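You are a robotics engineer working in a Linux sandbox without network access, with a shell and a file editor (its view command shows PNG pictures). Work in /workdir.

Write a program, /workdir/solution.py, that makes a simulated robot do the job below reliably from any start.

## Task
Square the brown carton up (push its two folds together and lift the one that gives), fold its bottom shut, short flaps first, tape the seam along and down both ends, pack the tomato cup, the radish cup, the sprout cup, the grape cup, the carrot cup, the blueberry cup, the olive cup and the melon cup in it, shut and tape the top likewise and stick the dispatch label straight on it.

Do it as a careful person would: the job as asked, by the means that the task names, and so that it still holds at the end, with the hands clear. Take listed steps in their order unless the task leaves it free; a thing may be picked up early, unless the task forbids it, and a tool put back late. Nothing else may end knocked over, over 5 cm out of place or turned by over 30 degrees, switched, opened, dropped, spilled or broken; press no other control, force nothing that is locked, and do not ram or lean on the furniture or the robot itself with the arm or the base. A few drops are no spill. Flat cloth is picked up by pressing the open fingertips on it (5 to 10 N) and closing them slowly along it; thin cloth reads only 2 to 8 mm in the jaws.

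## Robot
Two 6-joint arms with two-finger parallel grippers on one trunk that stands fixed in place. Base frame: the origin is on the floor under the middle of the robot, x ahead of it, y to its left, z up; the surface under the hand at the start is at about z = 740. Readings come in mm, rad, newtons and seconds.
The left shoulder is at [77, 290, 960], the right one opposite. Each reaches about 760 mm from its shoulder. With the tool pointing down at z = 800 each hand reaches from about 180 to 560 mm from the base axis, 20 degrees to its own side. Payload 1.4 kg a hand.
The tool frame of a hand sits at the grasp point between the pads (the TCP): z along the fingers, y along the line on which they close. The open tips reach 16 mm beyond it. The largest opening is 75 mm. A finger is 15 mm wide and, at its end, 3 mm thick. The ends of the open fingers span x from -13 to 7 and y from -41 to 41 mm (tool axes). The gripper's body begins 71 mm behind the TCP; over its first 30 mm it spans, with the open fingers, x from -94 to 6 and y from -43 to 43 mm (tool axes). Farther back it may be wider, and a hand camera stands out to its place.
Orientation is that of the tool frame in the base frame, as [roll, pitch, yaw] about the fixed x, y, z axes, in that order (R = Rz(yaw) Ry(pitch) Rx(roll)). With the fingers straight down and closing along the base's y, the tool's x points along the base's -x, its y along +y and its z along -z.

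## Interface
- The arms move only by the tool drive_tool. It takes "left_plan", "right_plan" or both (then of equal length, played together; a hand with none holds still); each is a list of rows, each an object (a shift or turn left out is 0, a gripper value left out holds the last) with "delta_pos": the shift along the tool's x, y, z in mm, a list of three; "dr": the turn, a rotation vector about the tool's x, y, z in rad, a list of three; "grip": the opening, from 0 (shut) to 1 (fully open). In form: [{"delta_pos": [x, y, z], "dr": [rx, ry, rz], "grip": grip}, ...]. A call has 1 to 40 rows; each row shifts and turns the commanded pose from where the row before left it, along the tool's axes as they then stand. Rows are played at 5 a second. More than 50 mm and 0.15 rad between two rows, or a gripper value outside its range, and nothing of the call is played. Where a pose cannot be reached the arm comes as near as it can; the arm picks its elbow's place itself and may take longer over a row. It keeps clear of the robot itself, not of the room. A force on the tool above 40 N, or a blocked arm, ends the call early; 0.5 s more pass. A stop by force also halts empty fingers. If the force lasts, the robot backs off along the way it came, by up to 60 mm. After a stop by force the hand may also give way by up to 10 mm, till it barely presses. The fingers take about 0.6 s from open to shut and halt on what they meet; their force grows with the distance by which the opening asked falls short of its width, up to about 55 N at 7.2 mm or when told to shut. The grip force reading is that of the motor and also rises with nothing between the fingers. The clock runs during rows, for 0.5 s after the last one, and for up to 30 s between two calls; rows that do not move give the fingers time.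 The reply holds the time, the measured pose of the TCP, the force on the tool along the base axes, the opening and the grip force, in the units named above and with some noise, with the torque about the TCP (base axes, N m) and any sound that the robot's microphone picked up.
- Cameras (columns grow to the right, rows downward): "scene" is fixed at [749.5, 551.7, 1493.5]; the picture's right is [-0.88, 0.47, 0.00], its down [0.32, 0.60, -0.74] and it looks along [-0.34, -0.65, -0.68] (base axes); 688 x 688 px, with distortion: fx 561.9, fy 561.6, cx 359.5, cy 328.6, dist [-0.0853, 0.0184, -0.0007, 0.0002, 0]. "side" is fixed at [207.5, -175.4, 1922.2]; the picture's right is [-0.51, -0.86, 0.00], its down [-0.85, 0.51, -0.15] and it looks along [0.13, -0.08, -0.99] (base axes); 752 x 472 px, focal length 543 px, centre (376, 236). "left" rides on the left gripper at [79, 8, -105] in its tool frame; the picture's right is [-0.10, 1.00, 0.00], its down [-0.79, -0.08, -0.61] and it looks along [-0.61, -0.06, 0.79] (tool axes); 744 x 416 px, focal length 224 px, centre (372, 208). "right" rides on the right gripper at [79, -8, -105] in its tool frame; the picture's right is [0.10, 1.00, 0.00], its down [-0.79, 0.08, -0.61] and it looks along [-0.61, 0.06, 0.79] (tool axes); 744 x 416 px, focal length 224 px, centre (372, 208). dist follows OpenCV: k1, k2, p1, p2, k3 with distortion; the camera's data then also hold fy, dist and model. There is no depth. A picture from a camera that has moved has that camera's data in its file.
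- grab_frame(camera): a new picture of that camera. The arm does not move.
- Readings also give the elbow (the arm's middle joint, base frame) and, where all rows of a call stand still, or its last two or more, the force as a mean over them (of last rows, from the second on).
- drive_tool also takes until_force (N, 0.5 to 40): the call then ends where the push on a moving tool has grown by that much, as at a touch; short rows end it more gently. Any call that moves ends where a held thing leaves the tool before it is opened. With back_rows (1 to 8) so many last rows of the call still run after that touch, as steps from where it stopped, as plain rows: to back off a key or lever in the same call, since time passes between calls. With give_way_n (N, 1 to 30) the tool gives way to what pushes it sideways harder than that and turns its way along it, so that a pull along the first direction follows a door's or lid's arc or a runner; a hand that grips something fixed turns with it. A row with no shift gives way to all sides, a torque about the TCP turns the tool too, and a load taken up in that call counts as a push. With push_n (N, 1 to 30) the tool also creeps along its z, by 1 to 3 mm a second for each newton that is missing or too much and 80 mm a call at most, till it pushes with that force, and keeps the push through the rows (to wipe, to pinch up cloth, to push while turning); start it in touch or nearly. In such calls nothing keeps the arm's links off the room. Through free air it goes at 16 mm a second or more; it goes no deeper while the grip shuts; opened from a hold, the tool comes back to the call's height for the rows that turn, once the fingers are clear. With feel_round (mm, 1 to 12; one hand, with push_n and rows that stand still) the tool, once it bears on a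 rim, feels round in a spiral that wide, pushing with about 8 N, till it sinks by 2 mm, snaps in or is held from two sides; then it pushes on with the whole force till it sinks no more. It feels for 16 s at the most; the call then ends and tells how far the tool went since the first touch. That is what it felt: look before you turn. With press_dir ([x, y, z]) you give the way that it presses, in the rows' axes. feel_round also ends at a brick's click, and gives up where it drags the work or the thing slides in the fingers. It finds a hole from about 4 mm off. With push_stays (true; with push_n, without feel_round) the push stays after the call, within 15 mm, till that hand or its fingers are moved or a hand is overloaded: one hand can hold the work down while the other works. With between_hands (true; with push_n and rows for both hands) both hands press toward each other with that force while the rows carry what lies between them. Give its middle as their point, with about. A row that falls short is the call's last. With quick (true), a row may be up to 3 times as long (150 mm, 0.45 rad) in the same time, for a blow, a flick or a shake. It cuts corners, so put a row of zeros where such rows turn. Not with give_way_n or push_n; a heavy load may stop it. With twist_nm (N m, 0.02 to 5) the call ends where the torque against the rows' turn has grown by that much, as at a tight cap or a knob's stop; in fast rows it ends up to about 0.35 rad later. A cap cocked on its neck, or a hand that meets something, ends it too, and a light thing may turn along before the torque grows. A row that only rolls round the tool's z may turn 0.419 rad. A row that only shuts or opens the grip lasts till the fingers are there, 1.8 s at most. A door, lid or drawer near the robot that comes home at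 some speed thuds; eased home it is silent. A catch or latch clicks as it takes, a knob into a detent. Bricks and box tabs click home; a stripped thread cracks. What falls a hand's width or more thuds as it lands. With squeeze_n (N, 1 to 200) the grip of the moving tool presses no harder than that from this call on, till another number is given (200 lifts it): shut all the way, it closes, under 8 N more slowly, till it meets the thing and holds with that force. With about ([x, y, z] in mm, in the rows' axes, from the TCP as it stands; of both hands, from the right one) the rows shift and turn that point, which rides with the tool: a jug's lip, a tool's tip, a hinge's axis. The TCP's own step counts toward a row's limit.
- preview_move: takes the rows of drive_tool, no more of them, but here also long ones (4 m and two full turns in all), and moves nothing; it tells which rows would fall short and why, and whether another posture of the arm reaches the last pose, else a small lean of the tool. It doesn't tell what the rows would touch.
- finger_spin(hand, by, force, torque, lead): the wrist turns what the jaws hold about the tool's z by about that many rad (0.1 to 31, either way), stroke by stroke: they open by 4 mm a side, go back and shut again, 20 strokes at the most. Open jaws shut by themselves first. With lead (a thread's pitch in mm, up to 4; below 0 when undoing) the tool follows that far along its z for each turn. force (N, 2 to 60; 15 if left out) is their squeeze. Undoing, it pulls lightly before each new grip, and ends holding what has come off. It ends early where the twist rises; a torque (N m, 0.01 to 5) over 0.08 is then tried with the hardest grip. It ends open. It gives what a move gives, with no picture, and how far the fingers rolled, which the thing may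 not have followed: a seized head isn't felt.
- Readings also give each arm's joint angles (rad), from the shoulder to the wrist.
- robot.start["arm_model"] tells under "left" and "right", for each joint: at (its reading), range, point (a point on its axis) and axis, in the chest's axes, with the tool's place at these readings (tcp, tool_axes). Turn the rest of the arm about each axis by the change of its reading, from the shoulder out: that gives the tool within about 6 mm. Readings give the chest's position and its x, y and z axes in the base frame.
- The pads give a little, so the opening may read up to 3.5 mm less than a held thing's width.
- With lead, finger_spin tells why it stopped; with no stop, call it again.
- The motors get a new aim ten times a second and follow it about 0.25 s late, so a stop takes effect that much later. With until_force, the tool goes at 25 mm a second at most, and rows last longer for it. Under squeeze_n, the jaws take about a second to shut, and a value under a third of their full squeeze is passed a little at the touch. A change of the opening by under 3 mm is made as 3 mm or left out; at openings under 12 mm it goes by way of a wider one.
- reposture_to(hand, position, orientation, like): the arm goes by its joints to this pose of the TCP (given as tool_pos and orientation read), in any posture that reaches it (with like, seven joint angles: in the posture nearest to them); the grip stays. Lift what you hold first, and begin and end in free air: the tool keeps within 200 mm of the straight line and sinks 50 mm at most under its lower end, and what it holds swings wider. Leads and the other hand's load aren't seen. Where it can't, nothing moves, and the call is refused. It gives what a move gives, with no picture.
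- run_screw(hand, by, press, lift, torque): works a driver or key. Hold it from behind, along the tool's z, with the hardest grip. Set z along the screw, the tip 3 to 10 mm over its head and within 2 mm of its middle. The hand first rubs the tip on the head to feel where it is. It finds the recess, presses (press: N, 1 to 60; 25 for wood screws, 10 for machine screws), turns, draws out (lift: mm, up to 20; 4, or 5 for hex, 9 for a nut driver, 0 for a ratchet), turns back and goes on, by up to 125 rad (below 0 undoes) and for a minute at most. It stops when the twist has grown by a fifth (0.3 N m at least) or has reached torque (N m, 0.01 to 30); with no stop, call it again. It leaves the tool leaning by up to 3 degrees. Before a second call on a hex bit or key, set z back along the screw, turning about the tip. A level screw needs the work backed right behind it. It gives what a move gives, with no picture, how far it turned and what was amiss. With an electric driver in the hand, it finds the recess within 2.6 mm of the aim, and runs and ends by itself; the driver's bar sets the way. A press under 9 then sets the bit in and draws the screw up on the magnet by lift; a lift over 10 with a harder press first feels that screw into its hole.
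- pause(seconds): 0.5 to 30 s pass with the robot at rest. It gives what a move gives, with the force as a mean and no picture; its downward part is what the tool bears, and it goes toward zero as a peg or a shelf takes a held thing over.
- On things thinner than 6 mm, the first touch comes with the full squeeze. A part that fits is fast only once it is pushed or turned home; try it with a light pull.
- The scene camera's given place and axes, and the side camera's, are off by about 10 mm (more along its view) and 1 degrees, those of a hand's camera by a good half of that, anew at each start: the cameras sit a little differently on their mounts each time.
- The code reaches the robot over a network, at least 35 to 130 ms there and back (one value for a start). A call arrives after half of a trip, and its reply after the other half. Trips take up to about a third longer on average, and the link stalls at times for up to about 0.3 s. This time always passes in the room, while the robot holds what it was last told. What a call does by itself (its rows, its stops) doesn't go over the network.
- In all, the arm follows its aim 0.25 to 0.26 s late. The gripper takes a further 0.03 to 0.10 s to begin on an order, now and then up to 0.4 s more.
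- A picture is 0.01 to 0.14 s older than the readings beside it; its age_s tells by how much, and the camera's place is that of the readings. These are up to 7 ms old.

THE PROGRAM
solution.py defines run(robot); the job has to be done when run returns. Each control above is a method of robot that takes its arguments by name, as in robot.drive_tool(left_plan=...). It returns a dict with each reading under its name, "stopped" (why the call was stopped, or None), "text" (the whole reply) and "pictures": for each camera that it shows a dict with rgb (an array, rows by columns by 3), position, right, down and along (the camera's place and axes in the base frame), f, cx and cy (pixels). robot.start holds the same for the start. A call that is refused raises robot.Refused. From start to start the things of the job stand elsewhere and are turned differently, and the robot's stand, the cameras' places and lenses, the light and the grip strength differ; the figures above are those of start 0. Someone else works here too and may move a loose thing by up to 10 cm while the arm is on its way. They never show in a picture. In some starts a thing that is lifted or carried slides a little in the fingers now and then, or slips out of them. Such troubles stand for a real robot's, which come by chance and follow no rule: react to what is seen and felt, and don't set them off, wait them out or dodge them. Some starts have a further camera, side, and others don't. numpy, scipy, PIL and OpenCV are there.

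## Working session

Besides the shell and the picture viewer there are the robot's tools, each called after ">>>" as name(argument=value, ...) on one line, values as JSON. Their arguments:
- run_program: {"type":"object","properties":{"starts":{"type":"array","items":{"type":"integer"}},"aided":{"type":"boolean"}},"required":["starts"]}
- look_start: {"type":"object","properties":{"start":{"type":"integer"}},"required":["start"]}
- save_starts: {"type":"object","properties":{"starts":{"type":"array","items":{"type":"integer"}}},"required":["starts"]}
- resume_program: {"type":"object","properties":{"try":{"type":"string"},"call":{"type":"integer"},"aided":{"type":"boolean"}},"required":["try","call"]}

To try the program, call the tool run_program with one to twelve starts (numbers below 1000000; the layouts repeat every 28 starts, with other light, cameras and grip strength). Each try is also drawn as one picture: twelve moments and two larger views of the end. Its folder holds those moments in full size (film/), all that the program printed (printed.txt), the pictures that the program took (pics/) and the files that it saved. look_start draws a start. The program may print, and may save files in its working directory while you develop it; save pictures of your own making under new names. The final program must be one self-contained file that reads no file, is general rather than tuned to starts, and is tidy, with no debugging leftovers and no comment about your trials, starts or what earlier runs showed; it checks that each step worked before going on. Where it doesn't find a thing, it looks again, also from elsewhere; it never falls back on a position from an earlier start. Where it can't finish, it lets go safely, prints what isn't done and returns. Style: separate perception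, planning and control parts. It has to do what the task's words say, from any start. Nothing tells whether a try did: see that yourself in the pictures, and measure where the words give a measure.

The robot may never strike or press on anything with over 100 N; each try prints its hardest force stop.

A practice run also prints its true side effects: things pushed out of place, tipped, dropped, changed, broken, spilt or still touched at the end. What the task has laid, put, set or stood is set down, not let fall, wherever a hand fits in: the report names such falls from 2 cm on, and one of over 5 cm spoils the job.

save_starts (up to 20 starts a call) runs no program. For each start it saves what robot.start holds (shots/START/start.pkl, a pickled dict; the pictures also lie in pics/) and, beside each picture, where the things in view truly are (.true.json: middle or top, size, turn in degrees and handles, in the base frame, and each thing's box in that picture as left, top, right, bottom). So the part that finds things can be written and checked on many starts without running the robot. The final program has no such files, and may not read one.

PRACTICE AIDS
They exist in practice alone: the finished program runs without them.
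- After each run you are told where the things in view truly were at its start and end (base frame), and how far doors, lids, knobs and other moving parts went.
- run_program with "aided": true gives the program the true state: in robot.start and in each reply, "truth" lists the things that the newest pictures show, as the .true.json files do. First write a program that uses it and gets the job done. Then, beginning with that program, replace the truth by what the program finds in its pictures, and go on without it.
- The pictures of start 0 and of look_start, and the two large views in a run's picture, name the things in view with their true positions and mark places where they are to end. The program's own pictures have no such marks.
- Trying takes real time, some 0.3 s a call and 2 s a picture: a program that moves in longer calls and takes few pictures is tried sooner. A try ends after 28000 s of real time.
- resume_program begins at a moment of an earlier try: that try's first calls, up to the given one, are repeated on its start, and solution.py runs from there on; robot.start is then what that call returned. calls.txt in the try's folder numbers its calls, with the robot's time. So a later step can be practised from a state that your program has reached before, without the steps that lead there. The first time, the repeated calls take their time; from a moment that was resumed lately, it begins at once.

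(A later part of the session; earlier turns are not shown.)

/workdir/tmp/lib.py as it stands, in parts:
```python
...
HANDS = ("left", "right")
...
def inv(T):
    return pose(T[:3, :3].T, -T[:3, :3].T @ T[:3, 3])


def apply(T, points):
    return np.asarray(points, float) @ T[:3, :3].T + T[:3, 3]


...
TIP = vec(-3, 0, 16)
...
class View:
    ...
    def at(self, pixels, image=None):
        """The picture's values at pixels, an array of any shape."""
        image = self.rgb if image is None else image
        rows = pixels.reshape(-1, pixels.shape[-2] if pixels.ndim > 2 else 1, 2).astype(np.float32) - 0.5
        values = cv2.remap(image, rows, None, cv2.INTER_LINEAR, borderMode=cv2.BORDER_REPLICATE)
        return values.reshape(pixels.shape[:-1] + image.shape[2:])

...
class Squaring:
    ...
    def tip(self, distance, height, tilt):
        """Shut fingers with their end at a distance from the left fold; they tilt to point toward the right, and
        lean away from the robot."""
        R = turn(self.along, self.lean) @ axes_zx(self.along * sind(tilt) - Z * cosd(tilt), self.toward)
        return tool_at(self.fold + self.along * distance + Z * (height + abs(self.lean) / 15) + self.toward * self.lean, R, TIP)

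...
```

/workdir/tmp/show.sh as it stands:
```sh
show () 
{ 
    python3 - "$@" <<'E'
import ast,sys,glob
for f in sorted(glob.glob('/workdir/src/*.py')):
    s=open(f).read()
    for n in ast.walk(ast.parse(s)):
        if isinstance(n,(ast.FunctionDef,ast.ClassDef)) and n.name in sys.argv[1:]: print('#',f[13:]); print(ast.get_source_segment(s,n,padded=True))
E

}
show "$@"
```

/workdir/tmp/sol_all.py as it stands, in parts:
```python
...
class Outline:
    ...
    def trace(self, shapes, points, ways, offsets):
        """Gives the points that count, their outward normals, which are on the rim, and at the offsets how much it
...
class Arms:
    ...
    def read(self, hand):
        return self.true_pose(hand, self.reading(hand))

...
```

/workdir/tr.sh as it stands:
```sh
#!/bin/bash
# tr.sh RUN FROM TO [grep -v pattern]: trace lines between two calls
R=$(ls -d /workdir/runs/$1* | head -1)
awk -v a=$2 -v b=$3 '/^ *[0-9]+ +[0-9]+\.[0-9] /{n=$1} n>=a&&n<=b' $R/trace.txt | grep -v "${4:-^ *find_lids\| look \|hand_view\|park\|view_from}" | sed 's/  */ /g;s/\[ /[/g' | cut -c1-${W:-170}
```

>>> run_program(starts=[359,364,360,354], aided=true)

```text
start 359: the program ran to its end; ended at 2220 s after 1071 calls; force stops 0; side effects: none; picture: runs/138_start359/film.png
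truly, at the start (base frame, mm): brown carton middle [338.0, -48.0, 742.0], turned -83.0 degrees; tomato cup middle [307.0, 193.0, 770.0], turned 90.0 degrees; brown carton inside top [296.0, -52.0, 828.0], turned -83.0 degrees; radish cup middle [206.0, -649.0, 770.0], turned 16.0 degrees; sprout cup middle [483.0, 360.0, 770.0], turned 57.0 degrees; grape cup middle [220.0, 172.0, 770.0], turned -34.0 degrees; carrot cup middle [482.0, 240.0, 770.0], turned 78.0 degrees; blueberry cup middle [354.0, 340.0, 770.0], turned -123.0 degrees; olive cup middle [547.0, 95.0, 770.0], turned -92.0 degrees; melon cup middle [657.0, 271.0, 770.0], turned 111.0 degrees; dispatch label middle [366.0, -620.0, 815.0], turned -94.0 degrees; brown carton back wall middle [357.0, -216.0, 752.0], turned to 178.0 degrees (shut 90.0, open 0.0); brown carton back bottom flap middle [266.0, -227.0, 752.0], turned to 0.0 degrees (shut 90.0, open 0.0); brown carton front bottom flap middle [247.0, -58.0, 742.0], turned to 0.0 degrees (shut 90.0, open 0.0); brown carton left wall middle [333.0, -8.0, 749.0], turned to 2.0 degrees (shut 90.0, open 0.0); brown carton left bottom flap middle [246.0, -18.0, 749.0], turned to 0.0 degrees (shut 90.0, open 0.0)
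truly, at the end (base frame, mm): brown carton middle [510.0, -75.0, 790.0], turned -82.0 degrees; dispatch label middle [477.0, -76.0, 840.0], turned 9.0 degrees; label feeder middle [392.0, -622.0, 777.0], turned -94.0 degrees; red tape gun middle [356.0, -443.0, 769.0], turned 10.0 degrees
truly, parts that move: brown carton back wall turns from 90 (shut) to 0 (open) degrees: 178 at the start, 45 to 178 on the way, 89.2 at the end; brown carton back bottom flap turns from 90 (shut) to 0 (open) degrees: 0 at the start, -9 to 90.4 on the way, 90 at the end; brown carton front bottom flap turns from 90 (shut) to 0 (open) degrees: 0 at the start, -1 to 90.5 on the way, 90 at the end; brown carton left wall turns from 90 (shut) to 0 (open) degrees: 2 at the start, 2 to 119.6 on the way, 90.8 at the end; brown carton left bottom flap turns from 90 (shut) to 0 (open) degrees: 0 at the start, 0 to 157.2 on the way, 89.7 at the end; brown carton left top flap turns from 90 (shut) to 0 (open) degrees: 0 at the start, 0 to 107.3 on the way, 89.8 at the end; brown carton front top flap turns from 90 (shut) to 0 (open) degrees: 0 at the start, -17.6 to 90.3 on the way, 90.1 at the end; brown carton back top flap turns from 90 (shut) to 0 (open) degrees: 0 at the start, -20 to 90.3 on the way, 90.1 at the end
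[survey 58] [ready_gun 106] [square_up 190] [stand_up 204] [seal_bottom 383] [turn_over 451] 468 1067.0 lift_cup:2638    stopped in row 4 (left hand): the held thing left the tool; 
Trouble: the tomato has slipped out of the left hand
642 1374.4 lower_into_car:2 stopped in row 6 (left hand): the held thing left the tool; 
Trouble: the blueberry has slipped out of the left hand
728 1517.6 lift_cup:2638    stopped in row 5 (left hand): the held thing left the tool; 
Trouble: the melon has slipped out of the left hand
[pack 751] Trouble: the carton does not give way
[seal_top 1016] [gun_back 1034] [label 1071]

start 364: the program ran to its end; ended at 2184 s after 1075 calls; force stops 0; side effects: none; picture: runs/138_start364/film.png
truly, at the start (base frame, mm): brown carton middle [383.0, -72.0, 742.0], turned -83.0 degrees; tomato cup middle [296.0, 189.0, 770.0], turned -66.0 degrees; brown carton inside top [341.0, -78.0, 828.0], turned -83.0 degrees; radish cup middle [264.0, -635.0, 770.0], turned -117.0 degrees; sprout cup middle [413.0, 146.0, 770.0], turned 91.0 degrees; grape cup middle [600.0, 62.0, 770.0], turned -28.0 degrees; carrot cup middle [525.0, 180.0, 770.0], turned 127.0 degrees; blueberry cup middle [469.0, 275.0, 770.0], turned 0.0 degrees; olive cup middle [655.0, 269.0, 770.0], turned -64.0 degrees; melon cup middle [579.0, -77.0, 770.0], turned 51.0 degrees; dispatch label middle [388.0, -591.0, 815.0], turned -86.0 degrees; brown carton back bottom flap middle [314.0, -252.0, 752.0], turned to 0.0 degrees (shut 90.0, open 0.0); brown carton front bottom flap middle [292.0, -84.0, 742.0], turned to 0.0 degrees (shut 90.0, open 0.0); brown carton left bottom flap middle [291.0, -44.0, 749.0], turned to 0.0 degrees (shut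 90.0, open 0.0); brown carton back wall middle [405.0, -241.0, 752.0], turned to 178.0 degrees (shut 90.0, open 0.0); brown carton left wall middle [378.0, -32.0, 749.0], turned to 2.0 degrees (shut 90.0, open 0.0)
truly, at the end (base frame, mm): brown carton middle [523.0, -86.0, 790.0], turned -87.0 degrees; dispatch label middle [475.0, -92.0, 840.0], turned 3.0 degrees; label feeder middle [414.0, -589.0, 777.0], turned -86.0 degrees; red tape gun middle [402.0, -445.0, 769.0], turned 11.0 degrees
truly, parts that move: brown carton back bottom flap turns from 90 (shut) to 0 (open) degrees: 0 at the start, -9.7 to 90.4 on the way, 90 at the end; brown carton front bottom flap turns from 90 (shut) to 0 (open) degrees: 0 at the start, -5.1 to 90.5 on the way, 90 at the end; brown carton left bottom flap turns from 90 (shut) to 0 (open) degrees: 0 at the start, 0 to 159.2 on the way, 89.7 at the end; brown carton back wall turns from 90 (shut) to 0 (open) degrees: 178 at the start, 45 to 178 on the way, 89.3 at the end; brown carton left wall turns from 90 (shut) to 0 (open) degrees: 2 at the start, 2 to 119.4 on the way, 90.7 at the end; brown carton left top flap turns from 90 (shut) to 0 (open) degrees: 0 at the start, 0 to 107.3 on the way, 89.7 at the end; brown carton front top flap turns from 90 (shut) to 0 (open) degrees: 0 at the start, -17.1 to 90.3 on the way, 90 at the end; brown carton back top flap turns from 90 (shut) to 0 (open) degrees: 0 at the start, -19.5 to 90.3 on the way, 90 at the end
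[survey 59] [ready_gun 151] [square_up 232] [stand_up 246] [seal_bottom 424] [turn_over 480] 608 1258.8 lift_cup:2638    stopped in row 5 (left hand): the held thing left the tool; 
Trouble: the carrot has slipped out of the left hand
[pack 719] Trouble: the carton does not give way
Trouble: the tape gun has slid in the fingers
[seal_top 1022] [gun_back 1040] [label 1075]

start 360: the program ran to its end; ended at 1915 s after 920 calls; force stops 0; side effects: none; picture: runs/138_start360/film.png
truly, at the start (base frame, mm): brown carton middle [407.0, 47.0, 742.0], turned -60.0 degrees; tomato cup middle [353.0, 432.0, 770.0], turned 45.0 degrees; brown carton inside top [371.0, 27.0, 828.0], turned -60.0 degrees; radish cup middle [468.0, -488.0, 770.0], turned -143.0 degrees; sprout cup middle [564.0, 212.0, 770.0], turned 168.0 degrees; grape cup middle [337.0, 255.0, 770.0], turned 166.0 degrees; carrot cup middle [431.0, 304.0, 770.0], turned 104.0 degrees; blueberry cup middle [467.0, 401.0, 770.0], turned -117.0 degrees; olive cup middle [641.0, 322.0, 770.0], turned 132.0 degrees; melon cup middle [672.0, 421.0, 770.0], turned 118.0 degrees; dispatch label middle [618.0, -502.0, 815.0], turned -82.0 degrees; brown carton front bottom flap middle [328.0, 2.0, 742.0], turned to 0.0 degrees (shut 90.0, open 0.0); brown carton left bottom flap middle [311.0, 39.0, 749.0], turned to 0.0 degrees (shut 90.0, open 0.0); brown carton back bottom flap middle [412.0, -145.0, 752.0], turned to 0.0 degrees (shut 90.0, open 0.0); brown carton left wall middle [387.0, 82.0, 749.0], turned to 2.0 degrees (shut 90.0, open 0.0); brown carton right bottom flap middle [435.0, -178.0, 745.0], turned to -0.0 degrees (shut 90.0, open 0.0)
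truly, at the end (base frame, mm): brown carton middle [517.0, -80.0, 790.0], turned -85.0 degrees; dispatch label middle [474.0, -78.0, 840.0], turned 5.0 degrees; key fob middle [305.0, -895.0, 748.0], turned -78.0 degrees
truly, parts that move: brown carton front bottom flap turns from 90 (shut) to 0 (open) degrees: 0 at the start, -1.2 to 90.5 on the way, 90 at the end; brown carton left bottom flap turns from 90 (shut) to 0 (open) degrees: 0 at the start, 0 to 153.7 on the way, 89.7 at the end; brown carton back bottom flap turns from 90 (shut) to 0 (open) degrees: 0 at the start, -10.6 to 90.4 on the way, 90 at the end; brown carton left wall turns from 90 (shut) to 0 (open) degrees: 2 at the start, 2 to 119.9 on the way, 91 at the end; brown carton right bottom flap turns from 90 (shut) to 0 (open) degrees: -0 at the start, -0 to 154.9 on the way, 89.7 at the end; brown carton left top flap turns from 90 (shut) to 0 (open) degrees: 0 at the start, 0 to 107.3 on the way, 89.9 at the end; brown carton front top flap turns from 90 (shut) to 0 (open) degrees: 0 at the start, 0 to 90.3 on the way, 90.1 at the end; brown carton back wall turns from 90 (shut) to 0 (open) degrees: 178 at the start, 45 to 178 on the way, 89 at the end
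[survey 58] [ready_gun 94] [square_up 197] [stand_up 211] [seal_bottom 388] [turn_over 417] [pack 647] [seal_top 868] [gun_back 885] [label 920]

start 354: the program ran to its end; ended at 1131 s after 480 calls; force stops 0; side effects: none; picture: runs/138_start354/film.png
truly, at the start (base frame, mm): brown carton middle [462.0, 56.0, 742.0], turned -74.0 degrees; tomato cup middle [362.0, 299.0, 770.0], turned -41.0 degrees; brown carton inside top [422.0, 45.0, 828.0], turned -74.0 degrees; radish cup middle [415.0, -525.0, 770.0], turned -127.0 degrees; sprout cup middle [702.0, 201.0, 770.0], turned 4.0 degrees; grape cup middle [732.0, 293.0, 770.0], turned -109.0 degrees; carrot cup middle [450.0, 278.0, 770.0], turned 97.0 degrees; blueberry cup middle [346.0, 421.0, 770.0], turned 170.0 degrees; olive cup middle [524.0, 346.0, 770.0], turned -179.0 degrees; melon cup middle [573.0, 510.0, 770.0], turned -83.0 degrees; dispatch label middle [615.0, -490.0, 815.0], turned -100.0 degrees; brown carton front bottom flap middle [375.0, 32.0, 742.0], turned to 0.0 degrees (shut 90.0, open 0.0); brown carton left bottom flap middle [367.0, 71.0, 749.0], turned to 0.0 degrees (shut 90.0, open 0.0); brown carton back bottom flap middle [421.0, -132.0, 752.0], turned to 0.0 degrees (shut 90.0, open 0.0); brown carton left wall middle [452.0, 95.0, 749.0], turned to 2.0 degrees (shut 90.0, open 0.0); brown carton right bottom flap middle [435.0, -169.0, 745.0], turned to -0.0 degrees (shut 90.0, open 0.0)
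truly, at the end (base frame, mm): brown carton middle [584.0, -41.0, 915.0], turned 110.0 degrees; tomato cup middle [362.0, 299.0, 770.0], turned -41.0 degrees; brown carton inside top [544.0, -55.0, 829.0], turned 110.0 degrees; radish cup middle [499.0, -550.0, 770.0], turned -109.0 degrees; sprout cup middle [702.0, 201.0, 770.0], turned 4.0 degrees; grape cup middle [732.0, 293.0, 770.0], turned -109.0 degrees; carrot cup middle [450.0, 278.0, 770.0], turned 97.0 degrees; blueberry cup middle [346.0, 421.0, 770.0], turned 170.0 degrees; olive cup middle [524.0, 346.0, 770.0], turned -179.0 degrees; melon cup middle [573.0, 510.0, 770.0], turned -83.0 degrees; dispatch label middle [615.0, -490.0, 815.0], turned -100.0 degrees; brown carton front top flap middle [670.0, -10.0, 912.0], turned to 4.2 degrees (shut 90.0, open 0.0); brown carton front bottom flap middle [539.0, -57.0, 872.0], turned to 90.1 degrees (shut 90.0, open 0.0); brown carton right wall middle [542.0, 76.0, 828.0], turned to 91.8 degrees (shut 90.0, open 0.0); brown carton right top flap middle [625.0, 105.0, 829.0], turned to 1.4 degrees (shut 90.0, open 0.0); brown carton left bottom flap middle [571.0, -137.0, 827.0], turned to 89.8 degrees (shut 90.0, open 0.0)
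truly, parts that move: brown carton front bottom flap turns from 90 (shut) to 0 (open) degrees: 0 at the start, -5.3 to 90.6 on the way, 90.1 at the end; brown carton left bottom flap turns from 90 (shut) to 0 (open) degrees: 0 at the start, 0 to 153.4 on the way, 89.8 at the end; brown carton back bottom flap turns from 90 (shut) to 0 (open) degrees: 0 at the start, -8.8 to 90.4 on the way, 90.1 at the end; brown carton left wall turns from 90 (shut) to 0 (open) degrees: 2 at the start, 2 to 119.7 on the way, 91.8 at the end; brown carton right bottom flap turns from 90 (shut) to 0 (open) degrees: -0 at the start, -0 to 155.6 on the way, 90.1 at the end; brown carton left top flap turns from 90 (shut) to 0 (open) degrees: 0 at the start, 0 to 2.4 on the way, 1.4 at the end; brown carton front top flap turns from 90 (shut) to 0 (open) degrees: 0 at the start, 0 to 4.2 on the way, 4.2 at the end; brown carton back wall turns from 90 (shut) to 0 (open) degrees: 178 at the start, 45 to 178 on the way, 88.2 at the end
[survey 58] [ready_gun 107] [square_up 190] [stand_up 204] [seal_bottom 382] Trouble: the carton's flap is not in the fingers
Trouble: the carton's flap is not in the fingers
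Trouble: the carton's flap is not in the fingers
Trouble: the carton's flap is not in the fingers
FAILED in turn_over call 480 the carton does not turn as it should
```

```bash
cd /workdir; W=150 ./tr.sh 138_start354 383 420 | head -75; sed -n 78,103p src/74_carton_work.py; bash tmp/show.sh end_pinch plan_stand_up flap_pinch 2>/dev/null| cut -c1-140
```

```text
383 836.1 come_to:2937 L[328 122 1085] e[-1 1 -2] a1 F[4 0 3] o0.0 
384 839.5 come_to:2937 L[323 78 862] e[1 -2 -2] a1 F[-1 1 -4] o0.0 
385 840.7 come_to:2937 R[360 -266 997] e[-2 -1 1] a0 F[-2 2 -1] o0.0 
386 846.2 come_to:2937 R[342 -254 864] e[-2 -1 0] a1 F[0 2 2] o0.0 
387 847.3 come_to:2938 L[322 62 862] e[-2 -1 -3] a0 F[2 0 0] o0.0 R[340 -237 863] e[-3 0 -2] a0 F[1 -3 -3] o0.0 
388 848.6 carry:2948 L[322 55 863] e[1 2 -4] a1 F[-1 14 -2] o0.0 R[341 -231 863] e[1 -5 -4] a2 F[2 -12 -2] o0.0 
389 857.2 carry:2949 L[383 55 925] e[-2 -1 7] a2 F[-5 3 6] o0.0 R[395 -222 923] e[-3 -1 5] a1 F[-2 0 5] o0.0 
390 859.3 carry:2949 L[412 55 920] e[-6 -2 22] a6 F[-4 8 12] o0.0 R[428 -223 917] e[-2 -3 19] a5 F[-6 -4 8] o0.0 
391 860.7 come_off:2941 L[420 85 895] e[-1 -1 0] a0 F[4 -1 -4] o0.0 R[432 -250 898] e[-2 -1 2] a1 F[-4 4 2] o0.0 
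 fit_carton 0.95 at [462. -80. 829.] yaw -85 pitch 90 roll 0 skew 90 up [2, -3, 4, -2] low [94, 92, 89, 88]
 true at [421. -85. 874.] yaw -85 pitch 180 roll -0 skew 88 up [2, 1, 4, -2] low [94, 93, 90, 90]
 fit_carton 0.97 at [419. -85. 874.] yaw -85 pitch 0 roll 0 skew 92 up [94, 92, 87, 88] low [0, 0, 0, 0]
 true at [421. -85. 874.] yaw -85 pitch -0 roll -0 skew 92 up [94, 93, 90, 90] low [0, 1, 0, 0]
 tape_cover [nan, 0.0]
 tape_cover [nan, 0.0]
 tape_fit 0.00 at [462. -80. 829.] yaw -85 pitch 90 roll 0 skew 90 up [2, -3, 4, -2] low [94, 92, 89, 88]
 tape_cover [1.0, 1.0]
 tape_cover [1.0, 1.0]
 tape_fit 1.00 at [419. -85. 874.] yaw -85 pitch 0 roll 0 skew 92 up [94, 92, 87, 88] low [0, 0, 0, 0]
398 876.9 come_to:2937 L[337 76 863] e[0 0 -1] a1 F[1 0 3] o0.0 
399 883.2 come_to:2937 R[364 -258 864] e[-1 -1 -1] a0 F[0 -2 1] o0.0 
400 884.3 come_to:2938 L[336 59 862] e[-3 -1 -2] a0 F[0 2 2] o0.0 R[361 -241 863] e[-2 -1 -2] a0 F[3 -4 -4] o0.0 
401 885.7 carry:2948 L[337 51 865] e[1 3 -3] a2 F[-5 15 0] o0.0 R[362 -233 865] e[2 -6 -3] a2 F[1 -13 -2] o0.0 
402 894.4 carry:2949 L[367 55 929] e[-2 0 1] a1 F[-3 0 2] o0.0 R[379 -222 927] e[-2 -1 0] a0 F[-3 0 1] o0.0 
403 897.0 carry:2949 L[416 55 902] e[0 -1 1] a1 F[-4 0 2] o0.0 R[427 -218 899] e[-2 0 -2] a1 F[-4 2 2] o0.0 
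404 898.7 come_off:2941 L[421 85 897] e[0 0 0] a1 F[0 0 -4] o0.0 R[432 -248 899] e[-1 1 2] a1 F[-3 5 2] o0.0 
 fit_carton 0.03 at [370. -74. 874.] yaw -78 pitch 0 roll 0 skew 103 up [94, 92, 87, 89] low [0, 0, 0, 0]
 true at [594. -107. 790.] yaw -95 pitch 0 roll -0 skew 88 up [0, 1, 4, 89] low [0, 90, 0, 0]
 fit_carton 0.19 at [550. -99. 829.] yaw -96 pitch 90 roll 0 skew 90 up [0, 0, 0, 0] low [94, 92, 89, 88]
 true at [594. -107. 790.] yaw -95 pitch 0 roll -0 skew 88 up [0, 1, 4, 0] low [94, 90, 89, 88]
 fit_carton 0.30 at [588. -103. 829.] yaw -97 pitch 90 roll 0 skew 91 up [-1, 1, -1, 0] low [94, 92, 89, 88]
 true at [594. -107. 790.] yaw -95 pitch 0 roll -0 skew 88 up [0, 1, 4, 0] low [94, 90, 89, 88]
 fit_carton 0.94 at [596. -107. 874.] yaw -95 pitch 0 roll 0 skew 88 up [94, 92, 90, 90] low [0, 0, 0, 0]
 true at [594. -107. 790.] yaw -95 pitch 0 roll -0 skew 88 up [0, 1, 4, 90] low [0, 90, 0, 0]
 fit_carton 0.91 at [638. -112. 829.] yaw -96 pitch 90 roll 0 skew 90 up [-1, 2, 1, -9] low [94, 92, 89, 88]
 true at [594. -107. 790.] yaw -95 pitch 0 roll -0 skew 88 up [0, 1, 4, -9] low [94, 90, 89, 88]
 tape_cover [0.0, 0.0]
 tape_cover [0.0, 0.0]
 tape_fit 0.00 at [596. -107. 874.] yaw -95 pitch 0 roll 0 skew 88 up [94, 92, 90, 90] low [0, 0, 0, 0]
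 tape_cover [nan, 0.0]
 tape_cover [nan, nan]
 tape_fit 0.00 at [638. -112. 829.] yaw -96 pitch 90 roll 0 skew 90 up [-1, 2, 1, -9] low [94, 92, 89, 88]
411 933.5 come_to:2937 L[601 62 908] e[-3 1 4] a0 F[-8 1 2] o0.0 
412 938.7 come_to:2937 R[568 -270 911] e[-3 -1 0] a0 F[-6 1 1] o0.0 
413 939.7 come_to:2938 L[598 47 906] e[-3 2 2] a1 F[0 1 1] o0.0 R[570 -253 912] e[-3 0 0] a1 F[-5 1 1] o0.0 
414 942.2 carry:2948 L[593 32 908] e[7 11 -2] a3 F[-4 10 2] o0.0 R[571 -235 915] e[1 -16 -6] a4 F[3 -7 1] o0.0 
415 950.1 carry:2949 L[393 60 907] e[2 6 -5] a2 F[4 5 -2] o0.0 R[402 -213 915] e[4 -14 -4] a4 F[5 -7 0] o0.0 
416 952.0 come_off:2941 L[398 88 905] e[0 1 1] a0 F[4 -2 -4] o0.0 R[404 -245 913] e[0 0 2] a0 F[-4 1 0] o0.0 
        for skew, force in ((113, 7), (126, 5), (135, 3)):
            lean_on(plan.cradle(skew), 1.5, force)
        arms.pause(8)
        last = plan.cradle(85)[0]
        arms.move("right", *[plan.cradle(skew)[0] for skew in (125, 110, 95)],
                  *[shifted(last, (Z + along) * off) for off in (30, 70)], step=15)
        self.world.carton = plan.carton(86)

    def stand_up(self, goal):
        """Takes the lying carton by its uppermost flap and stands it at the goal."""
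        arms, carton = self.arms, self.world.carton
        plans = {hand: plan_stand_up(arms.kin[hand], hand, carton, self.room_round_carton(), goal) for hand in HANDS}
        hand = min(HANDS, key=lambda hand: plans[hand][0])
        poses = plans[hand][1]
        arms.park(OTHER[hand])
        arms.travel(hand, backed(poses[0], 60), grip=55)
        arms.move(hand, poses[0], step=12)
        arms.grip(hand, 0, 2, squeeze_n=200)
        if not 1.2 < arms.opening(hand) < 6:
            raise Trouble("the carton's flap is not in the fingers")
        arms.load[hand] = FLAP_LOAD
        arms.move(hand, *poses[1:], step=15, swing=0.08)
        arms.let_go(hand, 50)
        self.world.carton = carton.but(goal).set_down()
        arms.move(hand, backed(poses[-1], 55), step=15)

# 54_carton_moves.py
def plan_stand_up(kin, hand, carton, room, goal):
    """The tool poses by which one hand, holding the lying carton's uppermost flap, stands it up at the goal.
    The flap may bend a little on the way, but not so far inward that it stays in the way of the short ones."""
    body, balls = Room(carton.but(np.eye(4)).groups()), hand_balls(hand, 30)

    def grips(p, flip, path):
        bends = np.interp(np.linspace(0, 1, len(path)), [0.35, 0.85], p[2:]) + carton.upper["far"]
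        return [flap_grip(carton, p[0], p[1], bend, flip) for bend in bends]

    def trouble(p, flip, path=carry_path(carton, goal, 4)):
        local = grips(p, flip, path)
        values = [strain(kin, T @ grip, room, balls)[0] for T, grip in zip(path, local)]
        for T, grip in ((path[0], local[0]), (path[-1], local[-1])):
            gaps = body.gaps(placed(grip, balls))
            gaps[body.names.index("far flap"), FINGERS] = 99
            values += [1 - gaps.min() / 16, strain(kin, backed(T @ grip, 50), room, balls)[0]]
        strained = np.maximum(0, np.abs(p - [0, 0, 0, -3.5]) - [75, 50, 15, 11.5]) @ [0.1, 0.1, 0.2, 0.3]
        return max(values) + 0.2 * np.mean(values) + abs(p[0]) / 300 + np.abs(p[2:]).sum() / 150 + strained

    seeds = [(along, slant, -10, 7) for along in (-60, 0, 60) for slant in (-45, -25, 0, 25, 45)]
    value, flip, p = min((value, flip, tuple(p)) for flip in (1, -1)
                         for p, value in [minimise(lambda p: trouble(p, flip), seeds, (15, 10, 8, 8), rounds=12)])
    path = carry_path(carton, goal, 6)
    return value, [T @ grip for T, grip in zip(path, grips(np.array(p), flip, path))]
# 54_carton_moves.py
def end_pinch(C, hand, pivot, way, lean):
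    """The shut fingers' end on the hand's own end wall, on a line through the pivot. They lean from the wall's normal
    toward the far side, or by `way` degrees below it."""
    inward = unit(flat(C[:3, 0])) * SIDE[hand]
    aside = cross(Z, inward) * SIDE[hand] * cosd(way) - Z * sind(way)
    place = apply(C, pivot) - inward * (HALF_LENGTH + BOARD)
    R = axes_zx(inward * cosd(lean) + aside * sind(lean), -aside)
    return Touch(tool_at(place, R, TIP), place, inward, 0.0)
```

```bash
cd /workdir; for d in runs/12[6-9]_* runs/13[0-8]_*; do [ -f $d/trace.txt ] && n=$(grep -c " lay_down:\| carry:" $d/trace.txt) && echo -n "${d#runs/}:$n "; done | sed 's/_start/s/g'; echo; for r in 138_start360 138_start364 138_start359 134_start330; do grep " lay_down:\| carry:" runs/$r/trace.txt | cut -c1-135 | head -6; echo; done; sed -n 116,147p src/70_eyes.py; bash tmp/show.sh tape_fit tape_cover; grep -n "def in_place_of" -A10 src/35_things.py
```

```text
126s310:3 126s312:3 126s313:3 126s314:3 126s315:3 126s316:3 126s317:3 126s319:3 126s320:3 126s321:3 126s322:3 128s317:6 132s323:3 132s324:3 132s325:3 132s326:6 132s327:3 132s328:3 132s329:3 132s330:3 132s331:3 132s332:3 132s333:3 132s334:3 134s313:3 134s321:3 134s326:6 134s330:3 134s332:3 134s333:3 134s335:3 134s336:3 134s337:3 134s338:3 134s340:3 134s341:3 138s354:11 138s359:6 138s360:3 138s364:6 
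394 860.8 carry:2948       L[329  56 902] e[1 4 0] a1 F[-2 17  4] o0.0 R[ 353 -230  900] e[ 4 -3 -6] a3 F[  4 -16  -2] o0.0 
395 869.4 carry:2949       L[442  62 909] e[8 5 0] a3 F[-4 11  2] o0.0 R[ 451 -223  906] e[ 2 -5 -8] a3 F[-5 -8  1] o0.0 
396 870.9 carry:2949       L[462  62 892] e[7 4 1] a3 F[-3 10  4] o0.0 R[ 473 -223  889] e[ 2 -6 -7] a3 F[-5 -8  0] o0.0 

430 900.3 carry:2948       L[336  57 862] e[ 3  5 -4] a1 F[-1 14 -1] o0.0 R[ 360 -228  863] e[ 2 -2 -4] a2 F[  0 -10  -1] o0.0 
431 908.9 carry:2949       L[374  57 928] e[0 1 4] a1 F[-2  0  0] o0.0 R[ 389 -220  929] e[0 2 3] a0 F[-3  3  2] o0.0 
432 911.3 carry:2949       L[418  57 920] e[ 2  0 21] a6 F[-2  0 11] o0.0 R[ 436 -218  921] e[ 4  1 20] a6 F[-6  0  8] o0.0 
457 963.7 carry:2948       L[338  56 859] e[ 2  4 -4] a2 F[ 0 15  5] o0.0 R[ 358 -228  860] e[ 4 -4 -6] a2 F[  2 -16  -4] o0.0 
458 972.3 carry:2949       L[383  61 912] e[ 8  5 -6] a3 F[-5 11  1] o0.0 R[ 393 -224  913] e[ 1 -4 -7] a3 F[-4 -8  1] o0.0 
459 974.5 carry:2949       L[416  61 896] e[4 5 0] a2 F[-4 10  6] o0.0 R[ 429 -223  891] e[ 0 -5 -8] a3 F[-4 -9  1] o0.0 

389 862.5 carry:2948       L[332  49 869] e[ 5  2 -2] a2 F[-1 17  2] o0.0 R[ 355 -237  865] e[ 7 -6 -4] a3 F[  4 -15  -2] o0.0 
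390 871.1 carry:2949       L[388  55 921] e[-1 -2  4] a1 F[-3  2  5] o0.0 R[ 400 -221  929] e[ 0  0 13] a3 F[-5  1  6] o0.0 
391 873.1 carry:2949       L[416  54 916] e[-5 -3 20] a5 F[-4  4 10] o0.0 R[ 432 -221  924] e[-1 -2 28] a8 F[-7 -1 11] o0.0 
428 964.7 carry:2948       L[350  52 882] e[ 3  3 -2] a1 F[-2 15  4] o0.0 R[ 374 -232  880] e[ 4 -7 -6] a3 F[  3 -16  -2] o0.0 
429 973.3 carry:2949       L[420  60 911] e[14  4  8] a4 F[ 0 10  7] o0.0 R[ 425 -225  899] e[ 2 -7 -6] a3 F[-3 -9  1] o0.0 
430 975.1 carry:2949       L[441  61 883] e[8 4 1] a3 F[-4 11  5] o0.0 R[ 450 -224  880] e[ 1 -8 -5] a3 F[-4 -6  1] o0.0 

335 733.2 lay_down:2866    L[339  53 886] e[ 3  3 -4] a1 F[-2 13  4] o0.0 R[ 363 -235  889] e[ 3 -7 -4] a2 F[-1 -7  1] o0.0 
336 741.8 lay_down:2867    L[430  63 896] e[ 7  6 -6] a3 F[-3  8  4] o0.0 R[ 440 -226  902] e[ 0 -7 -5] a2 F[-4 -7  1] o0.0 
337 743.2 lay_down:2867    L[445  61 887] e[ 4  3 -1] a1 F[-6 10  6] o0.0 R[ 460 -227  887] e[ 2 -9 -5] a3 F[-5 -9  1] o0.0 

                         for belief in beliefs for way in np.arange(count) * 360 / count for swing in swings]
                carton, share = fit_carton(views, carton, *aside)
        if share > 0.6:
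            self.world.carton = carton
        return share > 0.6

    def carton(self, *hands, or_else=()):
        """Looks at the carton with the fixed cameras and those of the named hands, if need be from a second place."""
        points = corners(self.world.carton.shapes())[::5]
        for way in ((-0.3, 0.55, 0.78), (-0.45, 0.3, 0.85)):
            self.views = [self.view_from(hand, points, way, 400) for hand in hands] + self.fixed_views()
            for view in self.views:
                self.note_cups(view)
            if self.fit(self.views, or_else):
                return self.world.carton
        raise Trouble("the carton is not as it should be")

    def side_by_tape(self, *cartons):
        """Shut at one opening, the carton has the same outline on any side. So its tape tells which of the given
        ways the carton, just seen, is turned."""
        seen = self.world.carton
        others = [fit_carton(self.views, carton.in_place_of(seen))[0]
                  for carton in cartons if carton.T[:3, 2] @ seen.T[:3, 2] < 0.5]
        self.world.carton = max([seen, *others], key=lambda carton: tape_fit(self.views, carton) + 0.2 * (carton is seen))

    def taped(self):
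        """Whether the carton, just seen, has tape along its seam and down its right wall."""
        carton = self.world.carton
        wall = self.view_from("right", apply(carton.T, [[HALF_LENGTH, 0, 0], [HALF_LENGTH, 0, HALF_HEIGHT]]),
                              (-0.3, 0.8, 0.5), 230)
        return not (tape_cover([*self.views, wall], carton) < [0.85, 0.6]).any()

# 46_finding.py
def tape_cover(views, carton):
    """The shares of the seam, and of the top 30 mm of the right wall, that are seen to be under tape."""
    top, end = HALF_HEIGHT + BOARD / 2, HALF_LENGTH + BOARD
    stretches = [(Z, [[x, 0, top] for x in range(-105, 116, 10)]), (X, [[end, 0, top - down] for down in range(10, 31, 5)])]
    covers = []
    for normal, line in stretches:
        points = apply(carton.T, np.array(line)[:, None] + Y * vec(-8, 0, 8)[:, None]).reshape(-1, 3)
        facing = [view for view in views if unit(view.eye - points.mean(0)) @ carton.T[:3, :3] @ normal > 0.25]
        looks = best_look(facing, brown_tape, points) if facing else np.full(1, np.nan)
        covers.append(np.mean(looks[~np.isnan(looks)] > 0.5) if np.isnan(looks).mean() < 0.6 else np.nan)
    return np.array(covers)
# 46_finding.py
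def tape_fit(views, carton):
    """How well the tape is seen where it should be on a carton that is taped at one of its openings."""
    carton = carton if carton.upper["near"] > 80 else carton.turned_over()
    covers = np.append(tape_cover(views, carton), tape_cover(views, carton.turned_round()))
    return np.nansum(covers) / max(1, np.isfinite(covers).sum())
83:    def in_place_of(self, other):
84-        """Turned and shifted over the table, so that it takes up much the same room as the other."""
85-        turned = self.but(nudged(self.T, [0, 0, yaw_to(self.T, other.T)]))
86-        here, there = ((points.min(0) + points.max(0)) / 2 for points in (corners(turned.shapes()), corners(other.shapes())))
87-        return self.but(shifted(turned.T, flat(there - here)))
88-
89-    def reframed(self, axis, skew, swap, upper, lower):
90-        return Carton(self.T @ pose(turn(axis, 180)), skew,
91-                      *({s: flaps[swap.get(s, s)] for s in SIDES} for flaps in (upper, lower)))
92-
93-    def turned_over(self):
```

```bash
cd /workdir; python3 - <<'E'
import glob,re,os
out=[]
for f in sorted(glob.glob('runs/1[1-3]*/trace.txt')):
    L=[l for l in open(f) if re.search(' (lay_down|carry):',l)]
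    if int(f[5:8])<114 or not L: continue
    p=open(f.replace('trace','printed')).read(); sl=len(re.findall('slipped|has slid',p))
    s=''
    for k in range(0,min(len(L),6),3):
        try:
            a=[float(x) for x in re.search(r'L\[([^\]]*)\]',L[k]).group(1).split()]
            F=[[float(x) for x in m.split()] for m in re.findall(r'F\[([^\]]*)\]',L[k+1])]
            s+='%d,%d%s '%(a[0],a[2],'+' if F[0][1]-F[1][1]>9 else 'LOST')
        except Exception as e: s+='? '
    out.append(f[5:8]+'/'+f.split('start')[1].split('/')[0]+('*' if sl else '')+':'+s)
print('| '.join(out))
E
```

```text
118/298:339,901+ | 118/300*:340,892LOST | 118/301:338,891+ | 118/303:349,866+ | 118/304:334,881+ | 118/305*:348,878LOST | 118/307:335,893+ | 118/308*:342,864LOST | 118/309:353,882+ | 126/310*:341,889+ | 126/312:331,889LOST | 126/313:352,885+ | 126/314:324,873+ | 126/315*:344,886+ | 126/316*:349,886+ | 126/317:336,865LOST | 126/319*:336,895+ | 126/320:356,895+ | 126/321*:337,881+ | 126/322*:340,883+ | 128/317:336,865LOST 379,869+ | 132/323:343,878+ | 132/324:355,873+ | 132/325:353,887+ | 132/326:333,862+ 333,859+ | 132/327:330,869LOST | 132/328:329,894+ | 132/329:338,896+ | 132/330:328,886+ | 132/331:347,870+ | 132/332*:340,888+ | 132/333:338,879+ | 132/334:329,886+ | 134/313:343,892+ | 134/321*:343,889+ | 134/326:327,865LOST 340,869+ | 134/330:339,886+ | 134/332*:356,885+ | 134/333:340,882+ | 134/335*:330,897+ | 134/336*:334,859+ | 134/337*:336,872+ | 134/338:329,883+ | 134/340:332,889LOST | 134/341*:351,888+ | 138/354:322,863LOST 337,865LOST | 138/359*:332,869LOST 350,882+ | 138/360:329,902+ | 138/364*:336,862LOST 338,859+ 
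```

```bash
cd /workdir; cat dev/x16.py; ls runs/138_start354 runs/138_start364 | grep ck_ | tr '\n' ' '; grep -n "^def " dev/truth.py dev/harness.py | cut -c1-130; cat tmp/mom.py | head -30
```

```text
def run(robot):
    spy, job, last = started(robot)
    _pack = Handling.pack
    Handling.pack = lambda self, name, slot: None if name in self.world.packed else _pack(self, name, slot)
    job.pack()
    v = job.eyes.inside(0)
    for n in LID_COLOURS:
        t = getattr(v, "truth", {}).get(n + " cup")
        if t: print(n, apply(inv(job.world.carton.T), t["centre"]).round(), t["tilt"])
ck_107_ready_gun.pkl ck_190_square_up.pkl ck_204_stand_up.pkl ck_382_seal_bottom.pkl ck_58_survey.pkl ck_1022_seal_top.pkl ck_1040_gun_back.pkl ck_1075_label.pkl ck_151_ready_gun.pkl ck_232_square_up.pkl ck_246_stand_up.pkl ck_424_seal_bottom.pkl ck_480_turn_over.pkl ck_59_survey.pkl ck_719_pack.pkl dev/truth.py:7:def log(*a): print("     ", *a, file=DEV["spy"].log, flush=True)
dev/truth.py:9:def look_with_truth(self, camera):
dev/truth.py:20:def seen(views):
dev/truth.py:26:def true_carton(t, belief):
dev/truth.py:57:def show(c):
dev/truth.py:62:def peek(job, tag="", cams=("scene", "side")):
dev/truth.py:70:def watch(name, report):
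dev/truth.py:80:def report_carton(r, views, *beliefs):
dev/truth.py:86:def report_pose(key, where):
dev/truth.py:93:def watch_all():
dev/truth.py:100:def stub_eyes(w):
dev/truth.py:115:def started(robot):
dev/truth.py:122:def with_moment(f):
dev/truth.py:131:def steps(robot, until=None):
dev/truth.py:144:def why(kin, T, room, tool_balls, skip=None):
dev/truth.py:154:def gun_true(t, guess):
dev/truth.py:163:def watch_tape(cams=("scene",)):
dev/truth.py:176:def cups_in(job):
dev/truth.py:184:def both_logged(self, *a, **k):
dev/truth.py:190:def travel_logged(self, hand, goal, grip=None, room=None, pace=1.0):
dev/truth.py:202:def slid_logged(self):
dev/harness.py:43:def signature(state):
dev/harness.py:47:def checkpoint(job, name):
dev/harness.py:54:def moment(job):
dev/harness.py:62:def snapshot(job, name):
dev/harness.py:71:def records(path):
dev/harness.py:78:def pickle_free(o):
dev/harness.py:87:def thaw(o):
dev/harness.py:95:def ck_robot():
dev/harness.py:100:def revive(ck, spy):
dev/harness.py:109:def begin(robot):
dev/harness.py:128:def true_cups(spy):
import sys,pickle,re,glob; sys.path.insert(0,'/workdir/tmp')
from lib import *
np.set_printoptions(precision=2,suppress=True,linewidth=200)
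src=open('/workdir/dev/harness.py').read()
exec(src[src.index('def records'):src.index('def begin')])
class _S:
    truth={}; start={}
def at(run,call):
    f=glob.glob('/workdir/runs/%s*/moments.pkl'%run)[0]
    for t,sig,blob in records(f):
        ck=pickle.loads(blob)
        if ck['calls']>=call: return revive(ck,_S()),ck
```

```bash
cd /workdir; cat src/*.py > tmp/lib.py; cat > tmp/ld.py <<'E'
exec(open('tmp/mom.py').read())
import lib
for run in sys.argv[1:]:
    f=glob.glob(f'runs/{run}*/trace.txt')[0]; L=[l for l in open(f) if re.search(' (lay_down|carry):',l)]
    for k in range(0,min(len(L),6),3):
        call=int(L[k].split()[0]); F=[[float(x) for x in m.split()] for m in re.findall(r'F\[([^\]]*)\]',L[k+1])]
        job,ck=at(run,call); arms=job.arms; c=job.world.carton; s=''
        for h in HANDS:
            T=arms.read(h); loc=inv(c.T)@T; z=loc[:3,2]; tip=apply(loc,TIP)
            s+=' | %s tip %s lean %.0f way %.0f'%(h[0],tip.round(),np.degrees(np.arccos(abs(z[0]))),np.degrees(np.arctan2(-z[2],z[1])))
        print(run,'ok  ' if F[0][1]-F[1][1]>9 else 'LOST',ck['calls']-call,s)
E
python3 tmp/ld.py 138_start354 138_start359 138_start364 138_start360 134_start326 134_start340 134_start336 134_start337 134_start330 134_start341 134_start313 132_start327 132_start331 132_start324 132_start326 2>&1 | tail -22
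```

```text
138_start354 LOST 0  | l tip [-129.  -62.  -17.] lean 25 way 44 | r tip [131. -61. -18.] lean 25 way 49
138_start354 LOST 0  | l tip [-129.  -64.  -15.] lean 25 way 42 | r tip [130. -63. -16.] lean 24 way 47
138_start359 LOST 0  | l tip [-128.  -56.  -12.] lean 25 way 43 | r tip [132. -53. -16.] lean 26 way 47
138_start359 ok   0  | l tip [-128.  -46.    3.] lean 24 way 38 | r tip [131. -43.  -2.] lean 25 way 66
138_start364 LOST 0  | l tip [-131.  -61.  -18.] lean 24 way 42 | r tip [128. -61. -19.] lean 25 way 65
138_start364 ok   0  | l tip [-129.  -59.  -21.] lean 24 way 41 | r tip [129. -56. -23.] lean 25 way 70
138_start360 ok   0  | l tip [-130.  -58.   24.] lean 22 way 32 | r tip [130. -54.  18.] lean 26 way 64
134_start326 LOST 0  | l tip [-129.  -64.  -16.] lean 24 way 44 | r tip [132. -62. -19.] lean 25 way 62
134_start326 ok   0  | l tip [-128.  -58.  -11.] lean 23 way 40 | r tip [131. -57. -14.] lean 25 way 63
134_start340 LOST 0  | l tip [-131.  -61.    9.] lean 24 way 36 | r tip [129. -56.   5.] lean 24 way 68
134_start336 ok   0  | l tip [-130.  -60.  -21.] lean 23 way 44 | r tip [129. -60. -21.] lean 25 way 73
134_start337 ok   0  | l tip [-129.  -53.   -7.] lean 25 way 32 | r tip [131. -53. -12.] lean 23 way 63
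134_start330 ok   0  | l tip [-129.  -52.    7.] lean 23 way 36 | r tip [133. -51.   6.] lean 25 way 68
134_start341 ok   0  | l tip [-131.  -54.    8.] lean 24 way 33 | r tip [132. -55.   3.] lean 25 way 62
134_start313 ok   0  | l tip [-132.  -53.   13.] lean 24 way 30 | r tip [130. -50.  11.] lean 25 way 63
132_start327 LOST 0  | l tip [-133.  -59.  -11.] lean 25 way 43 | r tip [129. -57. -11.] lean 25 way 71
132_start331 ok   0  | l tip [-131.  -55.  -10.] lean 25 way 38 | r tip [131. -58. -12.] lean 23 way 62
132_start324 ok   0  | l tip [-131.  -54.   -6.] lean 25 way 34 | r tip [130. -48.  -8.] lean 25 way 63
132_start326 ok   0  | l tip [-128.  -57.  -19.] lean 24 way 43 | r tip [132. -56. -22.] lean 24 way 65
132_start326 ok   0  | l tip [-128.  -64.  -21.] lean 23 way 42 | r tip [132. -61. -24.] lean 24 way 56
```

```bash
cd /workdir && ls src dev | head -60 && wc -l src/*.py | tail -1 && bash tmp/show.sh plan_lay_down
```

```text
dev:
arms.py
body.py
cam.py
ctl.py
e1.py
e10.py
e11.py
e12.py
e13.py
e14.py
e15.py
e16.py
e17.py
e18.py
e19.py
e2.py
e20.py
e21.py
e22.py
e23.py
e24.py
e25.py
e26.py
e27.py
e28.py
e29.py
e3.py
e4.py
e5.py
e6.py
e7.py
e8.py
e9.py
fake.py
harness.py
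harness_old.py
kin.py
lib2.py
plans.py
t0.py
tools.py
truth.py
truth_old.py
world.py
x1.py
x10.py
x11.py
x12.py
x13.py
x14.py
x15.py
x16.py
x17.py
x2.py
x3.py
x4.py
x5.py
x6.py
x7.py
  3484 total
# 54_carton_moves.py
def plan_lay_down(kins, carton, room, goal):
    """The touches by which both hands lift the standing carton beside its middle, so that it swings over between
    their tips, and lay it at the goal."""
    last = carton.but(goal).set_down().T
    tilted = [last @ about([0, HALF_WIDTH + BOARD, -HALF_HEIGHT - FLAP], X, angle) for angle in (45, 30, 15, 0)]
    path = [carton.T, shifted(carton.T, Z * 35), shifted(tilted[0], Z * 8), *tilted]

    def touches(p):
        return [[end_pinch(C, hand, [0, *p[:2]], *p[2 + 2 * k:4 + 2 * k]) for k, hand in enumerate(HANDS)] for C in path]

    def trouble(p):
        stations, values = touches(p), []
        for k, hand in enumerate(HANDS):
            first, top, end = (stations[n][k] for n in (0, 2, -1))
            values.append(max(strain(kins[hand], T, room, hand_balls(hand, 0))[0]
                              for T in (first.off(30), first.T, top.T, end.T, end.off(30))))
        beyond = np.maximum(0, np.abs(p - [-50, 0, 45, 20, 45, 20]) - [12, 24, 90, 5, 90, 5]).sum()
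        return max(values) + 0.3 * min(values) + beyond / 4 + (p[0] + p[1]) / 130

    seeds = [(-45, up, left, 23, right, 23) for up in (0, 20) for left in (25, 45, 65) for right in (45, 70)]
    return touches(minimise(trouble, seeds, (5, 8, 10, 2, 10, 2), rounds=16)[0])
```

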